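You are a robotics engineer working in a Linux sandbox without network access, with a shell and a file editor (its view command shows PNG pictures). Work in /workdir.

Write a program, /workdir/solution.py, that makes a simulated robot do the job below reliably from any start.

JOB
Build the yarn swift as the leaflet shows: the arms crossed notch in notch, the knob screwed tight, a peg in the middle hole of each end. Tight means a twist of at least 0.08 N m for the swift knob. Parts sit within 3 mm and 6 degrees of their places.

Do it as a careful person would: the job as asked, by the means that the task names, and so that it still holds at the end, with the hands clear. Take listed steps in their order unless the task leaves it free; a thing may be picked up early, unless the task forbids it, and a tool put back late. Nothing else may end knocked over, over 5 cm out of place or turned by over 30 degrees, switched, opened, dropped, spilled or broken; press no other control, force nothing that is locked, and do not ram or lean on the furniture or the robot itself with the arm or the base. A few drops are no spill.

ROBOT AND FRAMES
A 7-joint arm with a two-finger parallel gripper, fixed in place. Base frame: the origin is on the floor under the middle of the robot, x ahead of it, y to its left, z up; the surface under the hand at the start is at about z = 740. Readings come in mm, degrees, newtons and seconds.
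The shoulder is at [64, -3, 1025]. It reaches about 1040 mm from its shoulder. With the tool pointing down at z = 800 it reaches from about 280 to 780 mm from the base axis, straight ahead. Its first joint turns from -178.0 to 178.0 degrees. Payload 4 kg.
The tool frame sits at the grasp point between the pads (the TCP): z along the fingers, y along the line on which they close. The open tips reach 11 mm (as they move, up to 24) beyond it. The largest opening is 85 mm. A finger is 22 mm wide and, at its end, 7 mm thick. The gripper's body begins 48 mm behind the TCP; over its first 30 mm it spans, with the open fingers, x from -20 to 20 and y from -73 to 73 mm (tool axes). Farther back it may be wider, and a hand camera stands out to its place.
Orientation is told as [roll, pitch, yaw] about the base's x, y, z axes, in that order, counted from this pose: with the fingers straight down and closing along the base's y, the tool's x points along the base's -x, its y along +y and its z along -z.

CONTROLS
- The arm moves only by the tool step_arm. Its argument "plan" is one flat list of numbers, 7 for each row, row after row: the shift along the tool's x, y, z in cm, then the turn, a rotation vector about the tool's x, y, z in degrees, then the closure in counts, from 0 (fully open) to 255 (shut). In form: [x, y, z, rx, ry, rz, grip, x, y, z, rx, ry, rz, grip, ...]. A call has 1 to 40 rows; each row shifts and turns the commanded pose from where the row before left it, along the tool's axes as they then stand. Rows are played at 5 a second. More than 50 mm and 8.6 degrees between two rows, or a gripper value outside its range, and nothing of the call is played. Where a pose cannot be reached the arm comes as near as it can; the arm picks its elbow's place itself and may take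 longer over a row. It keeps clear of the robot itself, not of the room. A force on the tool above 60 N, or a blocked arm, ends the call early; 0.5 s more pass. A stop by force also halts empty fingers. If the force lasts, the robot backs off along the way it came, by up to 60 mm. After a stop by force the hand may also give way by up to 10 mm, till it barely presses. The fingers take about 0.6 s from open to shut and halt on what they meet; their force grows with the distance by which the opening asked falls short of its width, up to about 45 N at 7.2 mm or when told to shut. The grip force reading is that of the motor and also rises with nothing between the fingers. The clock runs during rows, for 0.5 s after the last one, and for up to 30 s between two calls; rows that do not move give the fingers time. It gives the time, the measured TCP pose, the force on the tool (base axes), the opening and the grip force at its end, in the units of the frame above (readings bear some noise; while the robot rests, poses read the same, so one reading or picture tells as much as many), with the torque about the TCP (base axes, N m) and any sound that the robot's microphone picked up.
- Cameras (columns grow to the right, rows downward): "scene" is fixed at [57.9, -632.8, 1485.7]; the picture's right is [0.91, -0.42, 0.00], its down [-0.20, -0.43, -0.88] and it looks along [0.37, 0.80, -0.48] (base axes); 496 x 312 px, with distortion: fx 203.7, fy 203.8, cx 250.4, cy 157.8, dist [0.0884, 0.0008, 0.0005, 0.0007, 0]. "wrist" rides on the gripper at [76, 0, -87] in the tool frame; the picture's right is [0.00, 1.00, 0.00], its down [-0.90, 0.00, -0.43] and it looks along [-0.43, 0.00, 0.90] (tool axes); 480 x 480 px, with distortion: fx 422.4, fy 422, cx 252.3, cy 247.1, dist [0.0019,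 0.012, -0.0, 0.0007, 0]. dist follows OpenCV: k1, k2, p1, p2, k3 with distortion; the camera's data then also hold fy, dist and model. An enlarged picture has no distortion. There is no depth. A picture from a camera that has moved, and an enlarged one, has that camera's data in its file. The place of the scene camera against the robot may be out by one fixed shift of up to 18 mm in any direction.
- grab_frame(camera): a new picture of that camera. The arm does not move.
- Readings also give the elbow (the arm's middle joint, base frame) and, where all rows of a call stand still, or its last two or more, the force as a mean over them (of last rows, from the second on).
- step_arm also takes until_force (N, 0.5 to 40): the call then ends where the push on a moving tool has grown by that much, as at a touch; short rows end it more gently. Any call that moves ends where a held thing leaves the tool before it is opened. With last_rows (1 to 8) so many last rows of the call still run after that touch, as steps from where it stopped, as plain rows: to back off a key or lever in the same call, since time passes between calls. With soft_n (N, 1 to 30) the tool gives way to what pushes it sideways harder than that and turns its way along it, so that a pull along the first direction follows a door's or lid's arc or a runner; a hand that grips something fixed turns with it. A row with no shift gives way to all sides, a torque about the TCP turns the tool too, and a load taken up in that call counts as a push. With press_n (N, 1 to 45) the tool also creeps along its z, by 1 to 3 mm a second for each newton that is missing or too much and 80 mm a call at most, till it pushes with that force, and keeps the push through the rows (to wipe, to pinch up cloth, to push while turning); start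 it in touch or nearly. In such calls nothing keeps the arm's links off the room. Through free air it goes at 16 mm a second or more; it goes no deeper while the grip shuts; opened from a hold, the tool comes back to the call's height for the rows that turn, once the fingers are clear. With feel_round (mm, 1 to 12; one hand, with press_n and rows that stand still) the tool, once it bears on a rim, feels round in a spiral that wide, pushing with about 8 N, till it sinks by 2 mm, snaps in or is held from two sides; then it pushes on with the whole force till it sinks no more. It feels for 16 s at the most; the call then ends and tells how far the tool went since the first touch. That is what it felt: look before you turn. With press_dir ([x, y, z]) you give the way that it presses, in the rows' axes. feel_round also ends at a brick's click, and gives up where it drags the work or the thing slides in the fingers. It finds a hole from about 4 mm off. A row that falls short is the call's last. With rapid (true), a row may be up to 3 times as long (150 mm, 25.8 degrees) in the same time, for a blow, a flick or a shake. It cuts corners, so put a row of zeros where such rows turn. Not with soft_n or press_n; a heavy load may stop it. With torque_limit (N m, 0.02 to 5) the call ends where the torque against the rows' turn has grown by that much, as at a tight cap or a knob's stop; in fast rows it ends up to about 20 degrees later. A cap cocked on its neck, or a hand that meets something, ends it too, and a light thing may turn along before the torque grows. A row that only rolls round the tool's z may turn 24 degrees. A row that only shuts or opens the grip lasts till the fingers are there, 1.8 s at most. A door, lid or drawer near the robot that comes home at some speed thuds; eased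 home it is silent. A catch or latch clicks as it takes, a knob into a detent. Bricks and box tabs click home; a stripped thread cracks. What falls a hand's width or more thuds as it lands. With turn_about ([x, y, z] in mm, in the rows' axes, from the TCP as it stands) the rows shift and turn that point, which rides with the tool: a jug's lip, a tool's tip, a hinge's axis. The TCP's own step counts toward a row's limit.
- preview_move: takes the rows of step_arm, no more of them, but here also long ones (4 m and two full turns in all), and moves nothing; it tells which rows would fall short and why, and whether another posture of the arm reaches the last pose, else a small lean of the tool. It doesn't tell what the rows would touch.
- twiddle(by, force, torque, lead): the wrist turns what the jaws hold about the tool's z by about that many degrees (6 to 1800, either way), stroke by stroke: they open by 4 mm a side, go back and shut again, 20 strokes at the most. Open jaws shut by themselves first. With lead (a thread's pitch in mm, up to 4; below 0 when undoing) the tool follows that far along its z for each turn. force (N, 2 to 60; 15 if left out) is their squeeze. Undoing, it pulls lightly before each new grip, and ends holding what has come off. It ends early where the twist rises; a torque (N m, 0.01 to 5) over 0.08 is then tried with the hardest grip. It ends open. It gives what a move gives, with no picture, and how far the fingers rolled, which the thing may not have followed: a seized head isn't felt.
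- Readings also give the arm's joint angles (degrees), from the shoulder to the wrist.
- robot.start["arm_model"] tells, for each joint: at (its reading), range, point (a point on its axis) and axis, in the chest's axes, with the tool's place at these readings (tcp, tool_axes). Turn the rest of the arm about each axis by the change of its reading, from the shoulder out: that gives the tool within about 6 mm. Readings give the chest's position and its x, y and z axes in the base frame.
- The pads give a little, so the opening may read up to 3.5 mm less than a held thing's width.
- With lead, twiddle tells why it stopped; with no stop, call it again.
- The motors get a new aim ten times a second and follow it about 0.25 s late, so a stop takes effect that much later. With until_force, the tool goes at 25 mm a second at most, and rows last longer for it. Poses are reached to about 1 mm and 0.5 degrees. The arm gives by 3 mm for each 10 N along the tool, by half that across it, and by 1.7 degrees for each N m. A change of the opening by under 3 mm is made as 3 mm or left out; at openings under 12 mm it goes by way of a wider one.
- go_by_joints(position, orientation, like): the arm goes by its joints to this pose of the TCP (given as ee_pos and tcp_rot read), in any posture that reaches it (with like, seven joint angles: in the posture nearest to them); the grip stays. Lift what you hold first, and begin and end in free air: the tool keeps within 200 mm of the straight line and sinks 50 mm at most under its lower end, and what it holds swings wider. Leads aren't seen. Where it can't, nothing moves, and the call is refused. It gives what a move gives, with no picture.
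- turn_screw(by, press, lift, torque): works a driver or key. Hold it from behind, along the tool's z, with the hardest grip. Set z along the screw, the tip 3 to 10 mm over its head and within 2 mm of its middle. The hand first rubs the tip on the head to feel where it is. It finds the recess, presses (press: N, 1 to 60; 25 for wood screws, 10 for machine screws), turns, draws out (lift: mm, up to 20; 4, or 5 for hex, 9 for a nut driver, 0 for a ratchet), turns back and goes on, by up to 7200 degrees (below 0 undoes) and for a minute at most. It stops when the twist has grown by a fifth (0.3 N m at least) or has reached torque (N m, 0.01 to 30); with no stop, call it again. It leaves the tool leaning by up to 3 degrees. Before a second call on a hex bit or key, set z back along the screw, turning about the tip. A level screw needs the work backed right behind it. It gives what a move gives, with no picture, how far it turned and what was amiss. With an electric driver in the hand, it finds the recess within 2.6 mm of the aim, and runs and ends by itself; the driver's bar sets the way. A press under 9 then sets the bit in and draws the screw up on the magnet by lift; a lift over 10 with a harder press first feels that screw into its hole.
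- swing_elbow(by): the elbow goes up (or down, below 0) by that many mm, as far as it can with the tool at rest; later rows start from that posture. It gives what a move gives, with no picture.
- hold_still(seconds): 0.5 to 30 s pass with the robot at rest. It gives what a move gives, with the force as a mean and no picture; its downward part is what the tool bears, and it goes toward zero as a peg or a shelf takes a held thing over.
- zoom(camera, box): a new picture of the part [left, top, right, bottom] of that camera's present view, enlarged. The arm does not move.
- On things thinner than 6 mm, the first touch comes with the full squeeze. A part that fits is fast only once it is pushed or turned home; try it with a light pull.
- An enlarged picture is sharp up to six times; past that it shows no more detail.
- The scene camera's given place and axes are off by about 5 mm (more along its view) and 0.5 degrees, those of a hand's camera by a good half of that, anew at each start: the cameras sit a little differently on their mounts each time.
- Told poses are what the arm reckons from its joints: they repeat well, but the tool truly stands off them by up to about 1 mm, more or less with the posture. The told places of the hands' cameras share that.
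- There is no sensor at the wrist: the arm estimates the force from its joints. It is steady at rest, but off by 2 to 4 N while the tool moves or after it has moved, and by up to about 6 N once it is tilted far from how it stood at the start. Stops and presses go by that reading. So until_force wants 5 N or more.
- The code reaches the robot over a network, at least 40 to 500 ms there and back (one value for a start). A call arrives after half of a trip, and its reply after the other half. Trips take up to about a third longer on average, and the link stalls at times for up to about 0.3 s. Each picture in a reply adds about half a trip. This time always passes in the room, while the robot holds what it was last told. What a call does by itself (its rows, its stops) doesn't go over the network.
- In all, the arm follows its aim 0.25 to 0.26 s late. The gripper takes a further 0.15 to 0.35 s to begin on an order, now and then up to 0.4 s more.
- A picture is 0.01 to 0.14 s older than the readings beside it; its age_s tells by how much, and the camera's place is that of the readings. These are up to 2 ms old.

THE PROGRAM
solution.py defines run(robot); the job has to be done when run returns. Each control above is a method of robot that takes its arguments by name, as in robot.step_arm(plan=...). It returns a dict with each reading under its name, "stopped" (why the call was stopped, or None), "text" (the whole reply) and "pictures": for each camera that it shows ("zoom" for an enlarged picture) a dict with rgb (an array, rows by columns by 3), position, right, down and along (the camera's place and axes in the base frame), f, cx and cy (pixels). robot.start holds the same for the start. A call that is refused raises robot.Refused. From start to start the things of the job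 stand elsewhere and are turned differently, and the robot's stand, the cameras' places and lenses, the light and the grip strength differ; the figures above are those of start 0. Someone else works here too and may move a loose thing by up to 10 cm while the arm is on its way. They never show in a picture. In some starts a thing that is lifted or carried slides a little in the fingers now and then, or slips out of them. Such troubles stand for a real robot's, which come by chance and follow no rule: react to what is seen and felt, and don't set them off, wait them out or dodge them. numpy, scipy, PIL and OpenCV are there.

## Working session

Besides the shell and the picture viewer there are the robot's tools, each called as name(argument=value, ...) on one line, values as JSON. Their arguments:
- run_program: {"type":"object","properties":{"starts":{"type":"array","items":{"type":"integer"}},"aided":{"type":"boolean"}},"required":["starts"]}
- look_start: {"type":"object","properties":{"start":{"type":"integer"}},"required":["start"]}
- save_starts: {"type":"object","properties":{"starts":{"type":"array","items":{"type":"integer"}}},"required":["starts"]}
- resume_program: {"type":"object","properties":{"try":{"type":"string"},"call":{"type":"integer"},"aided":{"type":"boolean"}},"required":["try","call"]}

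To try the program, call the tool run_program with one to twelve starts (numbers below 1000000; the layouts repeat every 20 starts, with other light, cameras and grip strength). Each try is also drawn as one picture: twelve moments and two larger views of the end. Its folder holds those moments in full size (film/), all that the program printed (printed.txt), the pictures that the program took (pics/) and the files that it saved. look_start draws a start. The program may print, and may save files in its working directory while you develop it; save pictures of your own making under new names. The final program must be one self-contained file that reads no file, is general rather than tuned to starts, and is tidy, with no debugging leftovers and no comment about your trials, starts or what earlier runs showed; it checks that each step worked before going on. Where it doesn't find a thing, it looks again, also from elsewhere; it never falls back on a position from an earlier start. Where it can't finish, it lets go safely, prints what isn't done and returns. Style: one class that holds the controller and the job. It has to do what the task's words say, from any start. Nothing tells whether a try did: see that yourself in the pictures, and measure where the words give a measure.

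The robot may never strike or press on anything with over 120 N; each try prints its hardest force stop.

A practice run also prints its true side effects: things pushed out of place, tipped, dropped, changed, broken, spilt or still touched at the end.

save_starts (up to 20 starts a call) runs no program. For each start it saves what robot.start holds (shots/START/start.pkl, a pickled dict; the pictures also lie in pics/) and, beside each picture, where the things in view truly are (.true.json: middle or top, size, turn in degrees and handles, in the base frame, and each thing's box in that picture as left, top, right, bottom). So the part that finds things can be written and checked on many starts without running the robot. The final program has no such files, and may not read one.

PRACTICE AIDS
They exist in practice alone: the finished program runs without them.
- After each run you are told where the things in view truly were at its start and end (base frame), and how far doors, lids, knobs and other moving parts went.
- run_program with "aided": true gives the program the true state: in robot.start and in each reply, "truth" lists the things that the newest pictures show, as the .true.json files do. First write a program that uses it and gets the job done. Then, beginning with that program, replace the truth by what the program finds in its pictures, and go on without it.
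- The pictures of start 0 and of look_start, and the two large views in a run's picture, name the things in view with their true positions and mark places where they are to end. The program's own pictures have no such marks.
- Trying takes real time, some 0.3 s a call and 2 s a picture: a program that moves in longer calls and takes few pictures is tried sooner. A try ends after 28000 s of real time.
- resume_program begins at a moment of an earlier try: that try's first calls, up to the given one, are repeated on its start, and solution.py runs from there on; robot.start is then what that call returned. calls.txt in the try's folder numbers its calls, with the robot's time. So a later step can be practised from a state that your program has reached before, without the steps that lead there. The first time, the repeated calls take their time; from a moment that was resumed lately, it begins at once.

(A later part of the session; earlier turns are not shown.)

```bash
cd /workdir && sed -n 1,420p src/d_job.py
```

```text
# ---------------------------------------------------------------- ways to hold and to lay parts

def arm_grasps(pose):
    """Tool poses across an arm, beside its notch and with the camera over the bore, each with a cost."""
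    across = min(pose[:3, 1], pose[:3, 2], key=lambda axis: abs(axis[2]))
    depths = (17, 23) if abs(pose[2, 2]) > 0.7 else (25,)
    holds = product(depths, ((32, 0), (50, 0), (40, 20), (70, 0), (45, -20)))
    for (rank, (depth, (offset, lean))), side in product(enumerate(holds), (1, -1)):
        x = side * pose[:3, 0]
        z = np.cross(x, across) * -np.sign(np.cross(x, across)[2])
        y = np.cross(z, x)
        yield 3 * rank, pose_of(pose[:3, 3] - offset * x - depth * z, turn(y * lean) @ np.c_[x, y, z])


def turned_grasps(kind, pose):
    """Tool poses that close squarely on a turned part's axis, each with a cost."""
    axis = pose[:3, 2]
    yaws = range(0, 360, 15) if abs(axis[2]) > 0.95 else (heading(axis), heading(-axis))
    if axis[2] > 0.95:
        offset, heights, leans = (0, 0, 0), GRIP_HEIGHTS[kind][:1], (15, 20, 25, 30, 10, 45, 0) if kind == "peg" else (0, 20, 35)
    else:
        offset, heights, leans = (4, 0, -17), GRIP_HEIGHTS[kind], (-28, -15, 0, -40, 15, 30, 50)
    for (rank, (height, lean)), yaw in product(enumerate(product(heights, leans)), yaws):
        axes = tool_axes(yaw, lean)
        axes = swing(axes[:, 1], axes[:, 1] - axes[:, 1] @ axis * axis) @ axes
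        yield 2 * rank, pose_of(place(pose, Z * height) + axes @ offset, axes)


def spun(pose, axis, step=15):
    return [nudged(pose, np.r_[0, 0, 0, axis * angle]) for angle in range(0, 360, step)]


def orbited(pose, centre, angle):
    """The pose turned about the upright line through a point."""
    return pose_of(centre, turn(Z * angle)) @ pose_of(-centre) @ pose


def onto_axis(pose, target):
    """A turned part's pose moved by the least turn onto that of a target."""
    return pose_of(target[:3, 3], swing(pose[:3, 2], target[:3, 2]) @ pose[:3, :3])


class SwiftBuilder:
    """Drives the robot and builds the swift. A RuntimeError is a mishap to look into and then try again."""

    def __init__(self, robot):
        self.robot = robot
        self.links = links_of(robot.start)
        self.parts = {}
        self.held = self.handled = self.in_hand = self.board = self.block = None
        self.floor = TABLE + BOARD_THICKNESS
        self.asked = WIDE_OPEN
        self.calibrated = self.surveyed = self.tight = self.heard_fall = False
        self.note(robot.start)
        self.mount = told_mount(robot.start["pictures"]["wrist"], self.tool)

    # ------------------------------------------------------------ moving

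    def note(self, reply):
        """Take in the readings of a call, and tell why it stopped."""
        axes = Rotation.from_euler("xyz", reply["tcp_rot"], degrees=True).as_matrix() @ tool_axes(0)
        self.tool, self.force, self.opening = pose_of(reply["ee_pos"], axes), reply["ft_force"], reply["grip_width"]
        self.aim = self.tool
        self.heard_fall |= "thud" in str(reply.get("heard"))
        if self.held:
            self.parts[self.held] = self.tool @ self.in_hand
            if self.opening < 8:
                name, self.held = self.held, None
                raise RuntimeError(f"the {name} slipped out of the fingers")
        return reply.get("stopped")

    def follow(self, poses, **options):
        """Play the steps between these poses, and come to rest.

        The joints stick and slip, so only part of the error that is left goes into the start of the next move.
        """
        closure = max(0, round(255 * (1 - self.asked / WIDE_OPEN)))
        rows, reached = [], poses[0]
        for pose in poses[1:] + poses[-1:]:
            step = inv(reached) @ pose
            shift, rotation = step[:3, 3].round(1), turn_of(step[:3, :3]).round(2)
            rows.append([*shift / 10, *rotation, closure])
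            reached = reached @ pose_of(shift, turn(rotation))
        for first in range(0, len(rows), 40):
            stopped = self.note(self.robot.step_arm(plan=np.ravel(rows[first:first + 40]).tolist(), **options))
            if stopped:
                return stopped
        if "press_n" not in options and (gap_between(self.tool, poses[-1]) < (3, 2)).all():
            self.aim = nudged(poses[-1], 0.4 * (len(poses) > 1) * difference(self.tool, poses[-1]))
        return None

    def move(self, goal, step=20, **options):
        return self.follow(line(self.aim, goal, step), **options)

    def rise(self, height, step=20):
        self.move(raised(self.aim, height), step)

    def set_opening(self, opening):
        if opening != self.asked:
            self.asked = opening
            self.follow([self.aim])

    def settle(self, goal, rises=(), again=3):
        """Come down on a pose by way of these heights over it, and land anew while the hand ends beside it."""
        for rise in (*rises, 0):
            self.move(raised(goal, rise), 8)
        for _ in range(again):
            if (np.abs(difference(self.tool, goal)) < (0.35, 0.35, 0.5, 0.35, 0.35, 0.35)).all():
                break
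            self.follow(line(self.aim, raised(goal, 2.5), 8) + line(raised(goal, 2.5), goal, 8))

    def feel_to(self, goal, step=5, limit=8):
        """Move gently to a pose; False where something is in the way."""
        before, last = self.force, self.tool
        for attempt in range(6):
            if not self.move(goal, step, until_force=limit):
                return gap_between(self.tool, goal)[0] < 4
            if norm(np.subtract(self.force, before)) > limit or attempt and gap_between(self.tool, last)[0] < 1:
                break
            last = self.tool
        return gap_between(self.tool, goal)[0] < 1

    def route(self, start, goal):
        """The lowest clear way: straight up, across, and straight down."""
        step = 16 if self.held else 30
        lowest = min(start[2, 3], goal[2, 3])
        for height, long_way in product(np.arange(lowest, max(lowest + 1, TABLE + 360), 12), (False, True)):
            above = [raised(pose, max(0, height - pose[2, 3])) for pose in (start, goal)]
            legs = line(start, above[0], step), line(*above, step, long_way), line(above[1], goal, step)
            poses = sum(legs, [])
            if passable(self.links, poses) and all(self.free(pose) for pose in legs[1][:1] + legs[1][::-1]):
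                return poses
        return None

    def travel(self, goal):
        poses = self.route(self.aim, goal)
        if not poses:
            legs = [self.route(self.aim, self.hub()), self.route(self.hub(), goal)]
            if not all(legs):
                raise RuntimeError("there is no clear way")
            poses = legs[0] + legs[1]
        stopped = self.follow(poses)
        if stopped or (gap_between(self.tool, goal) > (6, 3)).any():
            raise RuntimeError(f"the hand did not arrive: {stopped or 'out of reach'}")

    def hub(self):
        """A high pose in the middle of the work, with room to turn."""
        outward = unit(((self.tool if self.board is None else self.board)[:3, 3] - self.links.shoulder) * FLAT)
        return pose_of(self.links.shoulder * FLAT + 470 * outward + Z * (TABLE + 330), tool_axes(heading(-outward), 15))

    def unwind(self):
        """Rise, and go by the joints to the hub with the elbow straight up."""
        self.rise(max(0, TABLE + 240 - self.tool[2, 3]))
        goal = self.hub()
        angles = Rotation.from_matrix(goal[:3, :3] @ tool_axes(0)).as_euler("xyz", degrees=True)
        try:
            self.note(self.robot.go_by_joints(position=goal[:3, 3].tolist(), orientation=angles.tolist(),
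                                              like=posture(self.links, goal).tolist()))
        except self.robot.Refused:
            self.move(goal)

    # ------------------------------------------------------------ room to move

    def ground(self, points):
        """The height of the table, the board or the pegs' block under points."""
        if self.board is None:
            return np.full(np.shape(points)[:-1], self.floor)
        local = place(inv(self.board), points)[..., :2]
        heights = np.where(((local > BOARD_EDGES[0] - 4) & (local < BOARD_EDGES[1] + 4)).all(axis=-1), self.floor, TABLE)
        if self.block is not None:
            heights = heights + BLOCK_HEIGHT * (np.abs(local - self.block) < BLOCK_SIZE / 2 + 2).all(axis=-1)
        return heights

    def room(self, tool, opening, skip=None, load=None):
        """How far the hand, with a part in it, is from the other parts and the leaflet, and how high over the ground."""
        boxes = hand_boxes(opening)
        corners = place(tool, box_corners(boxes))
        if load is not None:
            corners = np.r_[corners, place(tool @ load, SURFACES[kind_of(skip)])]
        gaps = [100.0]
        if self.board is not None:
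            behind = place(inv(self.board), corners)[:, 1]
            gaps.append((LEAFLET_DISTANCE + LEAFLET_SLOPE * (corners[:, 2] - TABLE) - behind).min())
        for kind, pose in self.others(skip):
            points = place(pose, SURFACES[kind])
            points = points[points[:, 2] > corners[:, 2].min() - 40]
            gaps.append(box_distance(boxes, place(inv(tool), points)).min(initial=100))
            if load is not None:
                gaps.append(distance(kind_of(skip), place(inv(tool @ load), points)).min(initial=100))
        return min(gaps), (corners[:, 2] - self.ground(corners)).min()

    def free(self, tool):
        """Whether the hand as it is may pass through this pose."""
        gap, height = self.room(tool, self.opening, self.held, self.in_hand if self.held else None)
        return gap > 12 and height > 25

    def accessible(self, tool, opening, margin, skip=None):
        """Whether the open hand can come straight down to this pose."""
        rooms = (self.room(raised(tool, rise), opening, skip) for rise in (0, 20, 45, HOVER))
        return (np.isfinite(strain(self.links, raised(tool, HOVER)))
                and all(gap > margin and height > 1.5 for gap, height in rooms))

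    # ------------------------------------------------------------ seeing

    def others(self, name):
        return [(kind_of(other), pose) for other, pose in self.parts.items() if other != name]

    def look(self, point=None, width=None):
        """A picture from the wrist; with a width, an enlarged one of so many mm round a point."""
        if width is None:
            picture = self.robot.grab_frame(camera="wrist")["pictures"]["wrist"]
        else:
            whole = make_view(self.robot.start["pictures"]["wrist"], self.tool, self.opening, self.mount)
            picture = self.robot.zoom(camera="wrist", box=box_round(whole, point, width))["pictures"]["zoom"]
        return make_view(picture, self.tool, self.opening, self.mount)

    def viewpoint(self, target, span, aside=0, lean=25):
        """A pose that has a point in the middle of the picture, as near to the wish as the arm and the room allow."""
        outward = heading(self.links.shoulder - target)
        changes = product((0, 25, -25, 50, -50, 80, -80, 120, -120), (0, 12, -12, 24, -25, 36), (0, 60, 120))
        for more_aside, more_lean, farther in sorted(changes, key=lambda change: np.abs(change) @ (1, 2, 1)):
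            axes = tool_axes(outward + aside + more_aside, lean + more_lean)
            sight = axes @ self.mount[:3, 2]
            tool = pose_of(target - (span + farther) * sight - axes @ self.mount[:3, 3], axes)
            if np.isfinite(strain(self.links, tool)) and (np.array(self.room(tool, self.opening)) > (25, 50)).all():
                return tool
        return None

    def looks(self, *wishes, width=None):
        """Pictures from those of the wished viewpoints that can be reached."""
        for target, *wish in wishes:
            tool = self.viewpoint(target, *wish)
            if tool is not None:
                self.travel(tool)
                yield self.look(target, width)

    def refit(self, name, views, spread, reach, guesses=()):
        """Correct a part's pose from pictures, trying other guesses too; False where they do not show it."""
        found = max((fit(views, kind_of(name), guess, spread, reach, self.others(name))
                     for guess in (self.parts[name], *guesses)), key=lambda found: found.score * (found.amount > 12))
        if found.score > GOOD_FIT and found.amount > 12:
            self.parts[name] = found.pose
            return True
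        return False

    def still_there(self, name, view):
        """Follow small moves of a part that rests on something."""
        return self.refit(name, [view], (3, 3, 0.3, 0.2, 0.2, 2 if name in ARMS else 0.01), 4)

    def check_hold(self, views):
        """Measure how the held part sits in the fingers, where it may have slid or swung."""
        def best(slides, spread, reach):
            guesses = [self.tool @ pose_of((x, 0, z), turn(Y * angle)) @ self.in_hand for angle, (x, z) in slides]
            fits = [fit(views, kind_of(self.held), guess, spread, reach, self.others(self.held), self.tool)
                    for guess in guesses]
            return max((found for found in fits if found.amount >= 0.5 * fits[0].amount),
                       key=lambda found: found.score + 0.03 * (found is fits[0]))

        found = best(product((0, 4, -4), [(0, 0)]), (1.5, 0.5, 1.5, 0.6, 2, 0.6), 2.5)
        if found.score < GOOD_FIT + 0.1:
            slid = best(product((0, 8, -8, 18, -18), ((0, 0), (-4, 8), (8, 0), (-8, 0))), (6, 0.6, 6, 0.6, 8, 0.6), 6)
            found = max(found, slid, key=lambda found: found.score)
        if found.score < GOOD_FIT - 0.1:
            raise RuntimeError(f"the {self.held} does not show in the fingers as it should")
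        self.parts[self.held], self.in_hand = found.pose, inv(self.tool) @ found.pose

    # ------------------------------------------------------------ finding

    def guesses(self, kind, view, point, turns, height=0):
        """Poses, in these turns and at a height over the ground, of a part whose middle shows at a point."""
        sight = (point - view.camera[:3, 3]) / (point[2] - view.camera[2, 3])
        poses = [resting(kind, axes, point * FLAT + Z * (self.ground(point) + height)) for axes in turns]
        return [shifted(pose, sight * FLAT * (place(pose, MIDDLES[kind])[2] - point[2])) for pose in poses]

    def sightings(self, name, view):
        """For each thing in a picture that may be this part, the poses that it may have."""
        kind, others = kind_of(name), self.others(name)
        if kind == "foot":
            return [self.guesses(kind, view, point, [np.eye(3)])
                    for point in find_blobs(view, kind, self.floor + 10, 65, 0.08)]
        if kind == "knob":
            turns = [np.eye(3), turn(X * 180)] + [turn(Z * angle) @ turn(Y * 90) for angle in range(0, 360, 45)]
            lying = [self.guesses(kind, view, point, turns)
                     for point in find_blobs(view, kind, self.floor + 15, 15, 0.15, others)]
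            return lying + ([[raised(self.seat(name), rise) for rise in (0, 6, 12)]] if self.cross() else [])
        if kind == "peg":
            turns = [turn(Z * way) @ turn(Y * tilt) for way, tilt in product((0, 180), (90, 65, 115))]
            lying = [self.guesses(kind, view, middle, turn(Z * angle) @ turns)
                     + self.guesses(kind, view, middle, turn(Z * angle) @ turns[::3], WASHER_TOP + ARM_HEIGHT)
                     for middle, angle in find_bars(view, kind, self.floor + 9, PEG_LENGTH - 10, 16, 0.08, others)]
            heads = find_heads([view], *field_of(view, self.floor + PEG_LENGTH))
            holes = [[self.hole(arm, end)] for arm, end in HOLES if self.seated(arm)]
            return lying + [[pose_of(head - Z * PEG_LENGTH)] for head in heads] + holes
        turns = [turn(X * roll) for roll in (0, 180, 90)]
        lying = [[pose for along in (0, 25, -25, 50, -50, 75, -75)
                  for pose in self.guesses(kind, view, middle + along * direction(angle), turn(Z * angle) @ turns)]
                 for middle, angle in find_bars(view, kind, self.floor + 15, ARM_LENGTH, ARM_WIDTH, 0.08, others)]
        return lying + ([spun(self.seat("lower arm"), Z, 6)[:30]] if self.surveyed and "foot" in self.parts else [])

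    def vacant(self, name, pose):
        """Whether a part may be in this pose: before the leaflet, and not where one of its kind is known to be."""
        kind = kind_of(name)
        middle = place(pose, MIDDLES[kind])
        if self.calibrated and place(inv(self.board), middle)[1] > LEAFLET_DISTANCE:
            return False
        return all(norm(middle - place(other, MIDDLES[kind])) > 12 or kind == "arm" and abs(pose[:3, 0] @ other[:3, 0]) < 0.9
                   for other_kind, other in self.others(name) if other_kind == kind)

    def unrest(self, name, pose):
        """How far a part in this pose would hang in the air or lie sunk in the bench."""
        points = place(pose, SURFACES[kind_of(name)])
        ground = self.ground(points)
        gaps = [(points[:, 2] - ground).min()] + [gap_of(*other, kind_of(name), pose) for other in self.others(name)]
        return max(min(gaps), (np.minimum(ground, self.floor) - points[:, 2]).max())

    def rough_fits(self, name, views, guesses):
        """Fits from each guess, the best first. More outline counts for more; in two views a part must rest on something."""
        kind = kind_of(name)
        spread = (15, 15, 3, 1, 1, 0.01) if kind == "foot" else (15, 15, 6, 8, 8, 12)
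        fits = [fit(views, kind, guess, spread, 14 if kind != "knob" else 8, self.others(name)) for guess in guesses]
        fits = [found for found in fits if found.amount > 20 and self.vacant(name, found.pose)]
        for found in fits:
            found.score += 0.06 * np.log(found.amount / max(other.amount for other in fits))
            if len(views) > 1:
                found.score -= np.clip(0.03 * (self.unrest(name, found.pose) - 2), 0, 0.2)
        return sorted(fits, key=lambda found: -found.score)

    def lay(self, name, views):
        """Take a part that nearly lies level on the ground as lying exactly so, where the pictures agree."""
        kind, pose = kind_of(name), self.parts[name]
        self.parts[name] = levelled(kind, pose, self.ground(place(pose, MIDDLES[kind])))
        near = (gap_between(self.parts[name], pose) < ((8, 12) if kind == "knob" else (3, 2))).all()
        if not (near and self.refit(name, views, (3, 3, 0.05, 0.05, 0.05, 2), 3)):
            self.parts[name] = pose

    def confirm(self, name, guesses):
        """Look closely, from two sides once the camera is calibrated, and take the guess that fits best."""
        kind = kind_of(name)
        middle = place(guesses[0], MIDDLES[kind])
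        far = norm((middle - self.links.shoulder) * FLAT) > 0.65 * self.links.lengths[:2].sum()
        wishes = [(middle, 320, 0, 25), (middle, 320, 30, 50) if far else (middle, 320, 60, 0)]
        views = list(self.looks(*wishes[:1 + self.calibrated], width={"knob": 110, "peg": 170}.get(kind)))
        fits = self.rough_fits(name, views, guesses)
        if fits:
            fits += self.rough_fits(name, views, lookalikes(kind, fits[0].pose))
        best = max(fits, key=lambda found: found.score, default=None)
        if best is None or best.score < GOOD_FIT:
            return False
        self.parts[name] = best.pose
        self.lay(name, views)
        return True

    def sweep(self, near=None):
        """Pictures of the whole bench, beginning near a point: from above, then from the side."""
        if self.board is None:
            ahead = heading(self.tool[:3, 3] - self.links.shoulder)
            targets = [self.links.shoulder * FLAT + 560 * direction(ahead + aside) + Z * self.floor
                       for aside in (0, 30, -30, 60, -60)]
        else:
            targets = list(place(self.board, [(x, y, 0) for y in (-70, 90) for x in (0, 170, -170, 330, -330)]))
        if near is not None:
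            targets = [near * FLAT + Z * self.floor] + sorted(targets, key=lambda target: norm(target - near))
        for span, aside, lean in ((460, 0, 25), (340, 80, 5)):
            yield from self.looks(*[(target, span, aside, lean) for target in targets])

    def find(self, name, near=None):
        """Find a part near a point or where it last was, or else anywhere on the bench."""
        kind, last = kind_of(name), self.parts.pop(name, None)
        likely, tried = [], []
        if last is not None:
            near = place(last, MIDDLES[kind])
            likely = [[last], [levelled(kind, pose, self.ground(near)) for pose in lookalikes(kind, last)]]
        for view in self.sweep(near):
            groups = [self.rough_fits(name, [view], guesses) for guesses in self.sightings(name, view) + likely]
            for fits in sorted(filter(None, groups), key=lambda fits: -fits[0].score):
                spot, score = place(fits[0].pose, MIDDLES[kind]) * FLAT, fits[0].score
                if score > max([FAIR_FIT] + [old + 0.05 for other, old in tried if norm(other - spot) < 40]):
                    if self.confirm(name, [found.pose for found in fits[:10]]):
                        return
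                    tried.append((spot, score))
        raise LookupError(f"the {name} is nowhere to be seen")

    def seek(self, name):
        """Find a part that is not needed just now."""
        try:
            self.find(name)
        except LookupError as trouble:
            print(f"Going on, though {trouble}.")

    def sort_arms(self):
        """The arms are alike: the lower one is that whose notch looks up."""
        if set(ARMS) <= self.parts.keys():
            poses = [self.parts[name] for name in ARMS]
            self.parts.update(zip(ARMS, sorted(poses, key=lambda pose: (round(tilt_of(pose) / 90), -pose[2, 3]))))

    def find_pegs(self):
        """Find the pegs that stand in their block, and the board's direction from their pattern."""
        for view in self.sweep(place(self.board, X * BOARD_EDGES[0, 0] * 0.8)):
            for centre in find_blobs(view, "peg", self.floor + BLOCK_HEIGHT, 60, 0.1, self.others(None)):
                top = centre * FLAT + Z * (self.floor + 1 + PEG_LENGTH)
                views = list(self.looks((top, 190, 0, 25), (top, 190, 70, 15)))
                fits = [fit(views, "peg", pose_of(head - Z * PEG_LENGTH), (3, 3, 0.3, 0.1, 0.1, 0.01), 3)
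                        for head in find_heads(views, top, 200)] if views else []
                fits = sorted((found for found in fits if found.score > GOOD_FIT), key=lambda found: -found.score)
                if len(fits) >= 3:
                    self.parts.update(zip(PEGS, [found.pose for found in fits]))
                    places = [found.pose[:3, 3] for found in fits[:4]]
                    errors = [wrap(4 * (heading(b - a) - heading(self.board[:3, 0]))) / 4
                              for a, b in combinations(places, 2) if np.abs(norm(b - a) - PEG_SPACINGS).min() < 3]
                    self.board = nudged(self.board, np.r_[0, 0, 0, Z * np.median(errors or [0])])
                    local = place(inv(self.board), places)[:, :2]
                    self.block = (local.min(axis=0) + local.max(axis=0)) / 2
                    return
        raise LookupError("the pegs are nowhere to be seen")

    def calibrate_camera(self):
        """Find how the camera sits on the hand, from the foot and the arms seen in several turns of it."""
        target = (self.parts["foot"][:3, 3] + self.parts["upper arm"][:3, 3]) / 2
```

```bash
cd /workdir && sed -n 420,720p src/d_job.py
```

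```text
        target = (self.parts["foot"][:3, 3] + self.parts["upper arm"][:3, 3]) / 2
        views = list(self.looks((target, 330, 0, 25), (target, 290, 80, 0), (target, 230, 0, 12), (target, 290, -80, 0)))
        for reach in (8, 3, 2):
            sightings = []
            for name in ("foot", *ARMS):
                kind = kind_of(name)
                self.parts[name] = levelled(kind, self.parts[name], self.floor)
                spread = (reach, reach, 0.5, 0.05, 0.05, 2 if name in ARMS else 0.01)
                fits = [fit([view], kind, self.parts[name], spread, reach, self.others(name)) for view in views]
                sightings += [(name, self.parts[name], found.matches[0]) for found in fits if found.score > FAIR_FIT]
            if len(sightings) < 6:
                raise RuntimeError("too little was seen to calibrate the camera")
            self.mount, self.floor = calibrate(sightings, self.mount, self.floor)
            for view in views:
                view.camera = view.tool @ self.mount
            for name in ("foot", *ARMS):
                kind = kind_of(name)
                self.parts[name], *others = [levelled(kind, pose, self.floor) for pose in lookalikes(kind, self.parts[name])]
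                self.refit(name, views, (4, 4, 0.02, 0.02, 0.02, 1 if name in ARMS else 0.01), max(reach, 5), others)
        self.calibrated = True

    def survey(self):
        """Find all the parts and calibrate the camera."""
        self.parts.clear()
        self.find("foot")
        foot = self.parts["foot"][:3, 3] * FLAT + Z * self.floor
        self.board = pose_of(foot, turn(Z * (heading(foot - self.links.shoulder) - 90)))
        for name in ARMS:
            self.find(name, place(self.board, -70 * Y))
        self.calibrate_camera()
        self.sort_arms()
        along = self.parts["upper arm"][:3, 0]
        self.board = pose_of(self.parts["foot"][:3, 3] * FLAT + Z * self.floor,
                             turn(Z * heading(along * np.sign(along @ self.board[:3, 0]))))
        self.find_pegs()
        self.find("knob", place(self.board, X * BOARD_EDGES[1, 0] * 0.75))
        self.surveyed = True
        for name in PEGS:
            if name not in self.parts:
                self.seek(name)

    def look_round(self):
        """Check that every part is where it is thought to be; find those that are not, and one whose handling failed."""
        def in_place(name):
            spread = (1.5, 1.5, 0.3, 0.3, 0.3, 0.3)
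            fits = [fit([view], kind_of(name), self.parts[name], spread, 3, self.others(name)) for view in views]
            return name != self.handled and sum(found.amount * (found.score - GOOD_FIT) for found in fits) > 0

        self.set_opening(WIDE_OPEN)
        self.heard_fall = False
        views = list(self.looks(*[(place(self.board, (x, 0, 40)), 370) for x in (0, -170, 170)]))
        stack, foot = self.cross() + ["knob"] * self.tight, self.parts["foot"]
        if not self.refit("foot", views[:1], (3, 3, 0.02, 0.02, 0.02, 0.01), 5):
            self.find("foot")
        self.parts.update({name: shifted(self.parts[name], (self.parts["foot"] - foot)[:3, 3] * FLAT) for name in stack})
        sure = ["foot"] + ["knob", *ARMS] * self.tight
        for arm in filter(self.seated, ARMS):
            searches = (self.track_cross(arm, views, 8, turns) for turns in ((0, 3, -3), range(-42, 43, 4)))
            if any(seen is not None for seen in searches) and arm != self.handled:
                sure.append(arm)
        astray = {name: self.parts[name] for name in self.parts if name not in sure and not in_place(name)}
        self.parts = {name: pose for name, pose in self.parts.items() if name not in astray}
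        for name in sorted(astray, key=lambda name: name in PEGS):
            self.parts[name] = astray[name]
            self.seek(name)
        self.handled = None
        self.sort_arms()

    # ------------------------------------------------------------ handling

    def supposing(self, parts):
        """A copy to plan with, which takes the parts to be elsewhere."""
        twin = copy(self)
        twin.parts = parts
        return twin

    def top_side(self, name):
        """The direction of that side of a part which belongs on top."""
        return self.parts[name][:3, 2] * (-1 if name == "upper arm" else 1)

    def grasps(self, name):
        """The grasps that the arm can reach, the easiest first, raised till the fingertips clear the ground."""
        kind, pose = kind_of(name), self.parts[name]
        tips = box_corners(hand_boxes(10 if kind == "peg" else 26)[[0, 4]])
        bottom = place(pose, SURFACES[kind])[:, 2].min()
        ranked = []
        for cost, tool in arm_grasps(pose) if kind == "arm" else turned_grasps(kind, pose):
            corners = place(tool, tips)
            tool = raised(tool, max(0, (np.maximum(self.ground(corners), bottom) + 2.5 - corners[:, 2]).max()))
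            ranked.append((cost + strain(self.links, tool), tool))
        return [tool for cost, tool in sorted(ranked, key=lambda entry: entry[0]) if np.isfinite(cost)]

    def delivery(self, name, tool, goals, margins=(8, 3)):
        """Of a part's goals, the one that is easiest to reach when it is held from this pose of the tool."""
        ends = [goal @ inv(self.parts[name]) @ tool for goal in goals]
        costs = [strain(self.links, end) if end[2, 2] < 0.05 and end[2, 0] > -0.7 else np.inf for end in ends]
        for margin, index in product(margins, np.argsort(costs)):
            if np.isfinite(costs[index]) and self.accessible(ends[index], OPENINGS[kind_of(name)], margin, name):
                return goals[index]
        return None

    def plan(self, name, goals):
        """A grasp and an opening with which a part can be taken to one of its goals, which depend on the grasp."""
        kind = kind_of(name)
        fits = (OPENINGS[kind], 7), (OPENINGS[kind], 3), (TIGHT_OPENINGS[kind], 1)
        for (opening, margin), tool in product(fits, self.grasps(name)):
            if (self.accessible(tool, opening, margin)
                    and self.delivery(name, tool, goals(name, tool), [max(margin, 3)]) is not None):
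                gaps = [self.room(raised(tool, rise), opening, name, inv(tool) @ self.parts[name])[0]
                        for rise in (0, 15, 30, 45)]
                if min(gaps) > min(gaps[0], 0) - 3:
                    return tool, opening
        return None

    def grasp(self, name, goals):
        """Shut the fingers on a part, following it if it is moved meanwhile; False where no grasp will do."""
        self.handled = name
        for _ in range(5):
            plan = self.plan(name, goals)
            if plan is None:
                return False
            tool, opening = plan
            in_hand = inv(tool) @ self.parts[name]
            self.set_opening(opening)
            self.travel(raised(tool, HOVER))
            if self.still_there(name, self.look()):
                goal = self.parts[name] @ inv(in_hand)
                if opening < OPENINGS[kind_of(name)]:
                    self.settle(raised(goal, 32))
                if self.feel_to(raised(goal, 6)) and self.still_there(name, self.look()):
                    self.settle(self.parts[name] @ inv(in_hand), (3,))
                    self.set_opening(0)
                    if self.opening > 12:
                        self.held, self.in_hand = name, inv(self.tool) @ self.parts[name]
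                        return True
                    self.set_opening(opening)
                self.rise(tool[2, 3] + HOVER - self.tool[2, 3])
            self.set_opening(WIDE_OPEN)
            self.find(name)
        raise RuntimeError(f"the {name} could not be gripped")

    def lift(self):
        name, start = self.held, self.aim
        if not self.feel_to(raised(start, 25), limit=10):
            self.move(start, 5)
            self.release()
            raise RuntimeError(f"the {name} is caught")
        self.check_hold([self.look()])

    def release(self, back=0):
        """Open the fingers, a little at first, draw them back and up, and look."""
        name, self.held = self.held, None
        self.set_opening(self.opening + 5)
        self.set_opening(OPENINGS[kind_of(name)])
        if back:
            self.move(self.aim @ pose_of(-back * Z), 8)
        self.rise(HOVER - back)
        return self.look()

    def free_spots(self, name, axes):
        """Poses for a part on the board, in easy reach and clear of the other parts and of the cross to be."""
        kind = kind_of(name)
        spots = product((0, 50, -30), (-115, -145, -170)) if kind == "arm" else product((105, -105, 150, -150), (-70, 75))
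        poses = [resting(kind, axes, spot) for spot in place(self.board, [(x, y, 0.3) for x, y in spots])
                 if norm((spot - self.links.shoulder) * FLAT) < self.links.lengths[:2].sum() - 45]
        return [pose for pose in poses if all(gap_of(kind, pose, *other) > 20 for other in self.others(name))]

    def parkings(self, name, tool):
        """Goals on the board that bring a part the right way up, or as near to it as one grasp can."""
        kind, pose, top = kind_of(name), self.parts[name], self.top_side(name)
        wrong = angle_between(top, Z)
        if kind != "arm":
            axes = (turn(tool[:3, 1] * 90) if kind == "knob" and wrong > 125 else swing(top, Z)) @ pose[:3, :3]
            return [orbited(spot, place(spot, MIDDLES[kind]), angle)
                    for spot in self.free_spots(name, axes) for angle in range(0, 360, 30)]
        # An arm that is not the right way up is set on its edge, leaning so far that it tips on.
        rolls = [0] if wrong < 45 else [68, -68] if wrong > 135 else [np.copysign(50, np.cross(top, Z) @ pose[:3, 0])]
        level = turn(Z * -self.skew(name)) @ levelled(kind, pose, 0)[:3, :3]
        spots = [spot for roll in rolls for spot in self.free_spots(name, level @ turn(X * roll))]
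        return [raised(spot, max(0, 2 - self.room(spot @ inv(pose) @ tool, OPENINGS[kind], name)[1])) for spot in spots]

    def put_down(self):
        """Set the held part down on a free spot of the board."""
        name = self.held
        goal = self.delivery(name, self.tool, self.parkings(name, self.tool))
        if goal is None:
            raise RuntimeError(f"there is no place for the {name}")
        self.travel(raised(goal @ inv(self.in_hand), 35))
        self.check_hold([self.look()])
        goal = onto_axis(self.parts[name], goal) @ inv(self.in_hand)
        if self.feel_to(raised(goal, 3), 3, 6):
            self.settle(goal, again=1)
        view = self.release(30)
        if self.refit(name, [view], (3, 3, 1, 2, 2, 2), 4) and angle_between(self.top_side(name), Z) < 5:
            self.lay(name, [view])
        else:
            self.find(name)

    def park(self, name):
        """Move a part to a free spot; False where no grasp will do."""
        if not self.grasp(name, self.parkings):
            return False
        self.lift()
        self.put_down()
        return True

    def uncover(self, name):
        """Move the loose part, or turn the cross, that keeps the hand from a part."""
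        fixed = [name, "foot", *self.cross()] + ["knob"] * self.tight
        for other, pose in list(self.parts.items()):
            if other not in fixed and gap_of(kind_of(name), self.parts[name], kind_of(other), pose) < 100:
                rest = {key: value for key, value in self.parts.items() if key != other}
                twin = self.supposing(rest)
                if twin.plan(name, twin.parkings) is not None and self.park(other):
                    return
        for angle in (20, -20, 32, -32, 45, -45) if self.cross() else ():
            twin = self.supposing(self.turned_cross(angle))
            if twin.plan(name, twin.parkings) is not None and self.turn_cross(angle):
                return
        raise LookupError(f"the {name} is out of the hand's reach")

    def take(self, name, goals):
        """Grasp a part so that it can be brought to one of its goals, first righting or uncovering it if need be."""
        def workable(_, tool):
            (x, y, z), (least, most) = self.top_side(name) @ tool[:3, :3], WORKING_LEANS[kind_of(name)]
            return goals(tool) if abs(y) < 0.1 and least < np.degrees(np.arctan2(x, -z)) < most else []

        for _ in range(8):
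            if self.grasp(name, workable):
                return
            if not self.park(name):
                self.uncover(name)
        raise RuntimeError(f"the {name} cannot be held as it must")

    def fetch(self, name, goals):
        """Pick a part up, and tell the goal to bring it to."""
        self.take(name, goals)
        self.lift()
        goal = self.delivery(name, self.tool, goals(self.tool))
        if goal is None:
            raise RuntimeError(f"the {name} cannot be brought to its place")
        return goal

    # ------------------------------------------------------------ the swift

    def seat(self, name):
        """Where an arm or the knob belongs: centred on the part under it."""
        if name == "knob":
            return pose_of(self.parts["foot"][:3, 3] * FLAT + Z * (self.floor + KNOB_SEAT))
        if name == "lower arm":
            under, axes = self.parts["foot"], self.board[:3, :3]
        else:
            under = self.parts["lower arm"]
            axes = turn(Z * (heading(under[:3, 0]) + 90)) @ turn(X * 180)
        return pose_of(under[:3, 3] * FLAT + Z * (self.floor + WASHER_TOP + ARM_HEIGHT / 2), axes)

    def seated(self, name):
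        if not {name, "foot", "lower arm"} <= self.parts.keys():
            return False
        pose, seat = self.parts[name], self.seat(name)
        crossed = name != "upper arm" or self.seated("lower arm") and abs(pose[:3, 0] @ seat[:3, 1]) < 0.1
        return norm(pose[:3, 3] - seat[:3, 3]) < 3 and angle_between(pose[:3, 2], seat[:3, 2]) < 6 and crossed

    def skew(self, name):
        """How far an arm is turned from the board's direction."""
        return wrap(2 * (heading(self.parts[name][:3, 0]) - heading(self.board[:3, 0]))) / 2

    def hole(self, arm, end):
        """Where a peg belongs in a middle hole."""
        return pose_of(place(self.parts[arm], X * end * MIDDLE_HOLE) * FLAT
                       + Z * (self.floor + WASHER_TOP + ARM_HEIGHT - PIN_LENGTH))

    def peg_in(self, arm, end):
        """The peg that stands in a middle hole, if there is one."""
        if not self.seated(arm):
            return None
        hole = self.hole(arm, end)
        return next((name for name in PEGS if name in self.parts and norm(self.parts[name][:3, 3] - hole[:3, 3]) < 5
                     and angle_between(self.parts[name][:3, 2], hole[:3, 2]) < 6), None)

    def cross(self, arms=ARMS):
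        """The parts that turn round the stud: the arms that are on it, with their pegs."""
        return [name for arm in arms if self.seated(arm) for name in (arm, self.peg_in(arm, 1), self.peg_in(arm, -1))
                if name]

    def turned_cross(self, *angles):
        """Where all the parts would be with the cross turned by an angle, or by one for each arm."""
        turned = {name: orbited(self.parts[name], self.parts["foot"][:3, 3], angle)
                  for arm, angle in zip(ARMS, 2 * angles) for name in self.cross([arm])}
        return {**self.parts, **turned}

    def track_cross(self, arm, views, reach, turns=(0,)):
        """Follow the turn of the cross by one of its arms. Gives that arm as seen, tipped or not; None if it is not."""
        pose = self.parts[arm]
        found = max((fit(views, "arm", orbited(pose, pose[:3, 3], angle), (1, 1, 0.05, 1.5, 1.5, 3), reach, self.others(arm))
                     for angle in turns), key=lambda found: found.score * (found.amount > 12))
        if found.score < GOOD_FIT or found.amount <= 12:
            return None
        lags = [wrap(4 * (heading(found.pose[:3, 0]) - heading(self.parts.get(name, pose)[:3, 0]))) / 4 for name in ARMS]
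        self.parts = self.turned_cross(*[lag - (name != arm) * np.clip(lag, -NOTCH_PLAY, NOTCH_PLAY)
                                         for name, lag in zip(ARMS, lags)])
```

```bash
cd /workdir && sed -n 720,1010p src/d_job.py; cat debug.py; cat mkstate.py; cat ed.py
```

```text
                                         for name, lag in zip(ARMS, lags)])
        return found.pose

    def turn_cross(self, angle):
        """Lead the cross round between loosely open fingers; False where there is no room for that."""
        before, members, centre = self.parts, self.cross(), self.parts["foot"][:3, 3]
        loose = [(kind_of(name), pose) for name, pose in before.items() if name not in ("foot", *members)
                 and norm((pose[:3, 3] - centre) * FLAT) > 5]
        arms = [name for name in members if name in ARMS]
        stages = [self.supposing(self.turned_cross(share * angle)) for share in np.linspace(0, 1, 7)]
        gaps = [min((gap_of("arm", stage.parts[arm], *other) for arm, other in product(arms, loose)), default=100)
                for stage in stages]
        if min(gaps) < min(gaps[0], 4) - 1:
            return False
        choices = [(arm, pose_of(place(before[arm], 85 * end * X) + 17 * Z, tool_axes(heading(before[arm][:3, 0]) + yaw)))
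                   for arm, end, yaw in product(arms, (1, -1), (0, 180))]
        for arm, tool in sorted(choices, key=lambda choice: strain(self.links, choice[1])):
            arc = [orbited(tool, centre, step) for step in np.linspace(0, angle + np.copysign(1.3, angle), 3 + int(abs(angle)))]
            if passable(self.links, arc) and all(stage.accessible(orbited(tool, centre, share * angle), OPENINGS["arm"], 5)
                                                 for share, stage in zip(np.linspace(0, 1, 7), stages)):
                break
        else:
            return False
        self.set_opening(OPENINGS["arm"])
        self.travel(raised(tool, HOVER))
        if not self.feel_to(tool):
            raise RuntimeError(f"something is in the way beside the {arm}")
        self.set_opening(ARM_WIDTH + 4)
        self.follow([self.aim] + arc, until_force=10)
        self.set_opening(OPENINGS["arm"])
        self.rise(HOVER)
        self.parts = self.turned_cross(angle)
        if self.track_cross(arm, [self.look()], 8, (0, 4, -4)) is None:
            raise RuntimeError("the cross did not turn as it should")
        return True

    # ------------------------------------------------------------ the job

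    def make_way(self):
        """Move the knob aside if the cross would cover it."""
        reach = np.abs(place(inv(self.seat("lower arm")), self.parts["knob"][:3, 3])[:2])
        if reach.min() < 55 and reach.max() < ARM_LENGTH / 2 + 50:
            self.park("knob")

    def sight_stud(self):
        """Measure the held part, the foot, and the arm that is to be crossed, from just beside the stud."""
        view = self.look()
        self.check_hold([view])
        if not self.refit("foot", [view], (1.5, 1.5, 0.02, 0.02, 0.02, 0.01), 3):
            raise RuntimeError("the foot is not where it was")
        if self.held == "upper arm":
            turned = [self.turned_cross(angle)["lower arm"] for angle in (3, -3)]
            if not self.refit("lower arm", [view], (1.5, 1.5, 0.02, 0.02, 0.02, 1), 3, turned):
                raise RuntimeError("the lower arm is not where it was")

    def fit_arm(self, name):
        """Put an arm on the stud: the lower one along the board, the upper one across it, notch in notch."""
        def goals(_=None):
            return spun(self.seat(name), Z, 180)

        def seating(rise):
            return raised(min(goals(), key=lambda goal: gap_between(goal, chosen)[1]) @ inv(self.in_hand), rise)

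        chosen, stud = self.fetch(name, goals), STUD_TOP - WASHER_TOP
        for aside in (0 * X, 0 * X, X, -X, Y, -Y):
            beside = 45 * seating(0)[:3, 1] * FLAT
            self.travel(shifted(seating(stud + 20), beside * np.sign(beside @ (self.tool - seating(0))[:3, 3])))
            self.sight_stud()
            self.travel(seating(stud + 16))
            self.settle(shifted(seating(stud + 2), aside), (5, 2.5))
            if self.feel_to(shifted(seating(ARM_HEIGHT / 2 + 3), aside), 1.5, 6):
                break
            self.move(seating(stud + 20), 5)
        else:
            raise RuntimeError(f"the {name} does not go on the stud")
        # An arm that catches on the rounded edges of the notch slides home as the fingers open.
        self.feel_to(seating(0.3), 1.5, 6)
        view = self.release()
        guesses = [raised(onto_axis(self.parts[name], self.seat(name)), rise) for rise in (0, ARM_HEIGHT / 2)]
        if not (self.refit(name, [view], (1.5, 1.5, 2, 1, 1, 1.5), 3, guesses) and self.seated(name)):
            raise RuntimeError(f"the {name} does not sit on the stud")
        self.parts[name] = onto_axis(self.parts[name], self.seat(name))
        self.refit(name, [view], (1, 1, 0.02, 0.02, 0.02, 1), 2)
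        self.handled = None

    def roll(self, angle, **options):
        return self.follow([self.aim @ pose_of(axes=turn(Z * share * angle))
                            for share in np.linspace(0, 1, 2 + abs(angle) // 12)], **options)

    def start_thread(self):
        """Bring the held knob onto the stud, turn it back and then forward; False where its thread does not take."""
        axes = tool_axes(heading(self.links.shoulder - self.seat("knob")[:3, 3]) + 30)

        def seating(rise):
            return pose_of(self.seat("knob")[:3, 3] + Z * rise - axes @ self.in_hand[:3, 3], axes)

        stud = STUD_TOP - KNOB_SEAT
        self.travel(shifted(seating(stud + 25), -45 * axes[:, 0]))
        self.sight_stud()
        if angle_between(self.in_hand[:3, 2], -Z) > 2.5 or norm(self.in_hand[:2, 3]) > 1.5:
            return False
        self.travel(seating(stud + 16))
        self.settle(seating(stud + 2), (5, 2.5))
        self.feel_to(seating(stud - 4), 1, 6)
        self.follow([self.aim] * 3, press_n=4)
        self.roll(-120, press_n=4)
        self.roll(280, press_n=4)
        return self.tool[2, 3] < seating(stud - 3.5)[2, 3] or not self.feel_to(raised(self.aim, 25), 2)

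    def tighten(self):
        """Screw the knob down till the twist rises, centring the hand on it between the turns."""
        self.held = None
        for _ in range(8):
            left = self.parts["knob"][2, 3] - self.seat("knob")[2, 3]
            angle = float(np.clip(left / THREAD_PITCH * 360 + 180, 360, 720))
            stopped = self.note(self.robot.twiddle(by=angle, force=15, torque=KNOB_TORQUE, lead=THREAD_PITCH))
            self.set_opening(OPENINGS["knob"])
            guesses = [raised(self.seat("knob"), max(0, left - drop)) for drop in (0, 2.5, 5)]
            if not self.refit("knob", [self.look()], (1, 1, 3, 0.1, 0.1, 0.01), 3, guesses):
                break
            if stopped and "torque" in stopped and self.seated("knob"):
                self.tight = True
                break
            self.settle(pose_of(self.parts["knob"][:3, 3] + Z * KNOB_HEIGHT, tool_axes(tool_angles(self.tool[:3, :3])[0])))
        self.rise(HOVER)
        if not self.tight:
            raise RuntimeError("the knob did not come tight")
        self.handled = None

    def fit_knob(self):
        """Start the knob on the thread, unless it is on it already, and tighten it."""
        def goals(_):
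            return spun(onto_axis(self.parts["knob"], self.seat("knob")), Z, 90)

        for _ in range(5):
            offset = (self.parts["knob"] - self.seat("knob"))[:3, 3]
            if norm(offset * FLAT) < 3 and offset[2] < STUD_TOP - KNOB_SEAT - 3:
                self.parts["knob"] = raised(self.seat("knob"), offset[2])
                self.take("knob", goals)
                return self.tighten()
            self.fetch("knob", goals)
            if self.start_thread():
                return self.tighten()
            self.put_down()
        raise RuntimeError("the knob does not go on the stud")

    def spare_peg(self):
        """A peg that is in no hole yet: one that stands if there is one, and the nearest to the foot."""
        spare = [name for name in PEGS if name not in self.cross()]
        if not self.parts.keys() & spare:
            self.find(spare[0])
        return min(self.parts.keys() & spare, key=lambda name: (
            tilt_of(self.parts[name]) > 18, norm((self.parts[name] - self.parts["foot"])[:2, 3])))

    def sight_hole(self, arm, end, reach, turns=(0,)):
        """Measure the held peg and the mouth of its hole in the same pictures."""
        mouth = place(self.hole(arm, end), Z * PIN_LENGTH)
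        views = [self.look(), self.look(mouth, 115)]
        self.check_hold(views)
        seen = self.track_cross(arm, views, reach, turns)
        if seen is None:
            raise RuntimeError(f"the {arm} is not where it was")
        return place(seen, (end * MIDDLE_HOLE, 0, np.copysign(ARM_HEIGHT / 2, seen[2, 2])))

    def insert_peg(self, arm, end, goal):
        """Lower the held peg into its hole, and back it off where it rubs.

        A peg that rubs tips the cross too lightly to be felt, so the hand stops to look after each step.
        """
        def seating(depth):
            outward = PEG_OUTSET * unit((mouth - self.parts[arm][:3, 3]) * FLAT)
            tip = mouth * FLAT + outward + Z * (goal[2, 3] + PIN_LENGTH - depth)
            return onto_axis(tool @ self.in_hand, pose_of(tip)) @ inv(self.in_hand)

        tool, mouth, stage = goal @ inv(self.in_hand), self.hole(arm, end)[:3, 3], 0
        self.travel(seating(-20))
        mouth = self.sight_hole(arm, end, 8, (0, 3, -3))
        self.move(seating(-9), 5)
        for _ in range(5 * len(PEG_DEPTHS)):
            depth = PEG_DEPTHS[stage]
            self.move(seating(depth), 1)
            seen = self.sight_hole(arm, end, 3, (0, 1.5, -1.5))
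            if depth > 0 and seen[2] < mouth[2] - TIP_LIMIT:
                stage -= 2
            elif depth == PEG_DEPTHS[-1]:
                return
            else:
                mouth += (seen - mouth) * (0.6, 0.6, 0.4 * (depth < 0))
                stage += 1
        self.move(seating(-20), 1)
        raise RuntimeError(f"the {self.held} does not go into its hole")

    def fit_peg(self, arm, end):
        """Stand a peg in a middle hole. The camera sees best with the hand across the arm, next best in line with it."""
        def goals(tool):
            upright = onto_axis(self.parts[name], self.hole(arm, end))
            angle = heading(self.parts[arm][:3, 0]) - heading((upright @ inv(self.parts[name]) @ tool)[:3, 1])
            ways = spun(orbited(upright, upright[:3, 3], angle), Z, 90)
            return ways[::2] if self.delivery(name, tool, ways[::2]) is not None else ways[1::2]

        name = self.spare_peg()
        goal = self.fetch(name, goals)
        self.insert_peg(arm, end, goal)
        view = self.release()
        self.track_cross(arm, [view], 5)
        if not self.refit(name, [view], (2, 2, 1, 2, 2, 0.01), 4) or self.peg_in(arm, end) != name:
            raise RuntimeError(f"the {name} does not stand in its hole")
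        self.parts[name], self.handled = self.hole(arm, end), None
        if self.heard_fall:
            raise RuntimeError("something was heard to fall")

    def square_cross(self):
        """Turn the cross back to the board's direction if it has been spun."""
        for _ in range(4):
            skew = self.skew("lower arm")
            if abs(skew) < SKEW_LIMIT or not self.turn_cross(np.clip(-skew, -45, 45)):
                return

    def undone(self):
        """What the job still lacks, by what was last seen."""
        lacks = [f"the {name} is not on the stud" for name in ARMS if not self.seated(name)]
        if not (self.tight and self.seated("knob")):
            lacks.append("the knob is not tight")
        if self.seated("lower arm") and abs(self.skew("lower arm")) > SKEW_LIMIT + 1:
            lacks.append("the cross stands askew")
        empty = sum(not self.peg_in(*hole) for hole in HOLES)
        return lacks + [f"no peg stands in {empty} of the middle holes"] * (empty > 0)

    def build(self):
        """Take the leaflet's steps in their order, leaving out those that are done."""
        if not self.surveyed:
            self.survey()
        for name in ("foot", *ARMS, "knob"):
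            if name not in self.parts:
                self.find(name)
        if not self.seated("lower arm"):
            self.make_way()
        for name in ARMS:
            if not self.seated(name):
                self.fit_arm(name)
        if not (self.tight and self.seated("knob")):
            self.fit_knob()
        self.square_cross()
        # The far hole, which is the hardest to see, comes first; that next to the bench's edge comes last.
        for hole in sorted(HOLES, key=lambda hole: -place(inv(self.board), self.hole(*hole)[:3, 3])[1]):
            if not self.peg_in(*hole):
                self.fit_peg(*hole)
        self.square_cross()
        self.look_round()

    def let_go(self):
        """Set down whatever is held, and rise clear with the hand open."""
        try:
            if self.held:
                self.put_down()
        except (RuntimeError, LookupError):
            if self.held:
                self.feel_to(raised(self.tool, -self.room(self.tool, self.opening, self.held, self.in_hand)[1]))
        self.held = None
        self.set_opening(max(self.opening, OPENINGS["peg"]))
        self.unwind()
        self.set_opening(WIDE_OPEN)

    def run(self):
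        self.unwind()
        troubled = False
        for _ in range(12):
            try:
                if troubled:
                    self.let_go()
                    if self.surveyed:
                        self.look_round()
                troubled = False
                self.build()
                if not self.undone():
                    break
            except (RuntimeError, self.robot.Refused) as trouble:
                print(f"Trying again, as {trouble}.")
                troubled = True
            except LookupError as trouble:
                print(f"Giving up, as {trouble}.")
                break
        self.let_go()
        lacks = self.undone()
        print("Not done: " + "; ".join(lacks) + "." if lacks else "The swift is built.")


def run(robot):
    SwiftBuilder(robot).run()


# ================================================================ development wrapper
import pickle as _pk, time as _tm, traceback as _tb
np.set_printoptions(precision=2, suppress=True, linewidth=220)
_out = open('log.txt', 'w'); _views = []; _st = {'depth': 0, 'clock': 0, 'truth': None, 'n': 0}
def _log(*a): print('%6.1f' % _st['clock'], ' ' * _st['depth'], *a, file=_out, flush=True)
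def _fmt(x):
    if isinstance(x, np.ndarray) and x.shape == (4, 4): return '<%s|%s>' % (' '.join('%.1f' % v for v in x[:3, 3]), ' '.join('%.1f' % v for v in tool_angles(x[:3, :3])))
    if isinstance(x, (str, int, float, bool, np.bool_)) or x is None: return str(x)
    return '.'
def _part(p): return '%s ax %s h %.1f' % (p[:3, 3], p[:3, 2] * 57.3, heading(p[:3, 0]))
def _truth(name, p):
    k = kind_of(name); m = place(p, MIDDLES[k])
    T = [t for t in _st['truth'] or [] if 'swift ' + k == t['name']]
    if not T: return ''
    t = min(T, key=lambda t: norm(m - t['centre']) + (5 * abs(t['tilt'] - tilt_of(p)) / 180))
    return 'err %s tilt %s yaw %s' % ((m - t['centre']).round(1), t['tilt'], t['yaw'])
def _wrap(n):
    f = getattr(SwiftBuilder, n)
    def g(self, *a, **k):
        _log(n, *[_fmt(x) for x in a]); _st['depth'] += 1
        try: r = f(self, *a, **k)
        except Exception as e:
            _st['depth'] -= 1
            if not getattr(e, '_seen', 0): _log('!!', n, repr(e), '' if isinstance(e, (RuntimeError,)) else _tb.format_exc()); e._seen = 1
            raise
        _st['depth'] -= 1
        if n in ('feel_to', 'settle'): _log('  =', r, difference(self.tool, a[0]), 'F', self.force)
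        elif n == 'check_hold': _log('  in hand', self.in_hand[:3, 3], self.in_hand[:3, 2] * 57.3, 'sc %.2f' % _st['fit'].score, 'w', self.opening, _truth(self.held, self.parts[self.held]))
        elif n == 'calibrate_camera': _log('  mount', self.mount[:3, 3], self.floor)
        elif n in ('confirm', 'refit'): _log('  =', r, 'sc %.2f n %.0f' % (_st['fit'].score, _st['fit'].amount), *([_part(self.parts[a[0]]), _truth(a[0], self.parts[a[0]])] if a[0] in self.parts else []))
        elif n == 'sight_hole':
            u = unit((r - self.parts[a[0]][:3, 3]) * FLAT); d = self.parts[self.held][:3, 3] - r
            _log('  PEG rel r %.2f t %.2f z %.2f mouth z %.2f sc %.2f' % (d @ u, d @ np.cross(Z, u), d[2], r[2] - self.floor - 58, _st['fit'].score), [min(t['tilt'], 180 - t['tilt']) for t in _st['truth'] or [] if t['name'] == 'swift arm'])
        elif r is not None: _log('  =', _fmt(r))
        return r
    setattr(SwiftBuilder, n, g)
for _n in ('survey find confirm find_pegs calibrate_camera look_round grasp plan lift release put_down park fit_arm fit_knob fit_peg start_thread tighten '
           'sight_hole insert_peg uncover turn_cross take feel_to settle check_hold refit unwind let_go').split() + globals().get('MORE', []):
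    if hasattr(SwiftBuilder, _n): _wrap(_n)
_fit = fit
def fit(*a, **k):
    r = _fit(*a, **k); _st['fit'] = r; return r
_rough = SwiftBuilder.rough_fits
def _r(self, name, views, guesses):
    r = _rough(self, name, views, guesses)
    if r: _st['fit'] = r[0]; _log('rough', name, len(views), ' '.join('%.2f' % f.score for f in r[:4]), _part(r[0].pose))
    return r
SwiftBuilder.rough_fits = _r
_note = SwiftBuilder.note
def _n2(self, reply):
    _st['clock'] = reply.get('clock', 0); _st['truth'] = reply.get('truth') or _st['truth']
    if reply.get('stopped') or reply.get('heard'): _log('STOP', (reply.get('stopped') or '').split(';')[0], reply.get('heard'), reply['ee_pos'], reply['ft_force'], reply.get('fingers rolled', ''))
    if _st['clock'] > globals().get('LIMIT', 1500): raise SystemError('too long')
    return _note(self, reply)
SwiftBuilder.note = _n2
def _look(self, point=None, width=None):
    if width is None: d = self.robot.grab_frame(camera='wrist'); p = d['pictures']['wrist']
    else:
        whole = make_view(self.robot.start["pictures"]["wrist"], self.tool, self.opening, self.mount)
        d = self.robot.zoom(camera='wrist', box=box_round(whole, point, width)); p = d['pictures']['zoom']
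    _st['truth'] = d.get('truth') or _st['truth']
    _views.append(dict(picture=dict(p, rgb=cv2.imencode('.png', np.uint8(p['rgb']))[1]), tool=self.tool, opening=self.opening, mount=self.mount, parts=dict(self.parts), held=self.held,
                       in_hand=self.in_hand, truth=_st['truth'], floor=self.floor, board=self.board, block=self.block, tight=self.tight, clock=_st['clock']))
    _log('LOOK', len(_views) - 1, _fmt(self.tool), width or '')
    return make_view(p, self.tool, self.opening, self.mount)
SwiftBuilder.look = _look
def run(robot):
    try:
        if 'STATE' in globals():
            import base64
            S = _pk.loads(base64.b64decode(STATE)); st = robot.start
            st['arm_model'] = S.pop('model'); st['chest position'] = S.pop('chest')
            st['pictures'] = robot.grab_frame(camera='wrist')['pictures']
            b = SwiftBuilder(robot); b.__dict__.update(S); b.surveyed = b.calibrated = True
            b.asked = 0 if b.held else b.opening; b.note(st)
        else: b = SwiftBuilder(robot)
        if 'HOOK' in globals() and HOOK(b): return
        b.run()
    except Exception: _log(_tb.format_exc()); print('CRASH')
    finally:
        _pk.dump(dict(views=_views, model=robot.start['arm_model'], chest=robot.start['chest position']), open('views.pkl', 'wb')); _log('cpu', _tm.process_time())
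import sys,pickle,glob,base64
d=pickle.load(open(glob.glob('runs/%s*/views.pkl'%sys.argv[1])[0],'rb')); v=d['views'][int(sys.argv[2])]
S={k:v[k] for k in 'parts held in_hand mount floor board block tight home'.split() if k in v}; S.update(model=d['model'],chest=d['chest'])
open('state.py','w').write('STATE = %r\n'%base64.b64encode(pickle.dumps(S)))
print(v['clock']); [print(l.strip()) for l in open(glob.glob('runs/%s*/calls.txt'%sys.argv[1])[0]) if abs(float(l.split()[1])-v['clock'])<4]
def sub(path, *pairs):
    s = open(path).read()
    for old, new in zip(pairs[::2], pairs[1::2]):
        assert s.count(old) == 1, (s.count(old), old)
        s = s.replace(old, new)
    open(path, 'w').write(s)
def method(name, new, path='/workdir/src/d_job.py'):
    import re
    s = open(path).read()
    m = re.search(r'^( *)def %s\(' % name, s, re.M); ind = m.group(1)
    e = re.compile(r'^\n+(?= {0,%d}\S)' % len(ind), re.M).search(s, m.end())
    end = e.start() if e else len(s)
    s = s[:m.start()] + (new.strip('\n') + '\n' if new else '') + s[end + (0 if new else 1):]
    open(path, 'w').write(s)
J = '/workdir/src/d_job.py'
```

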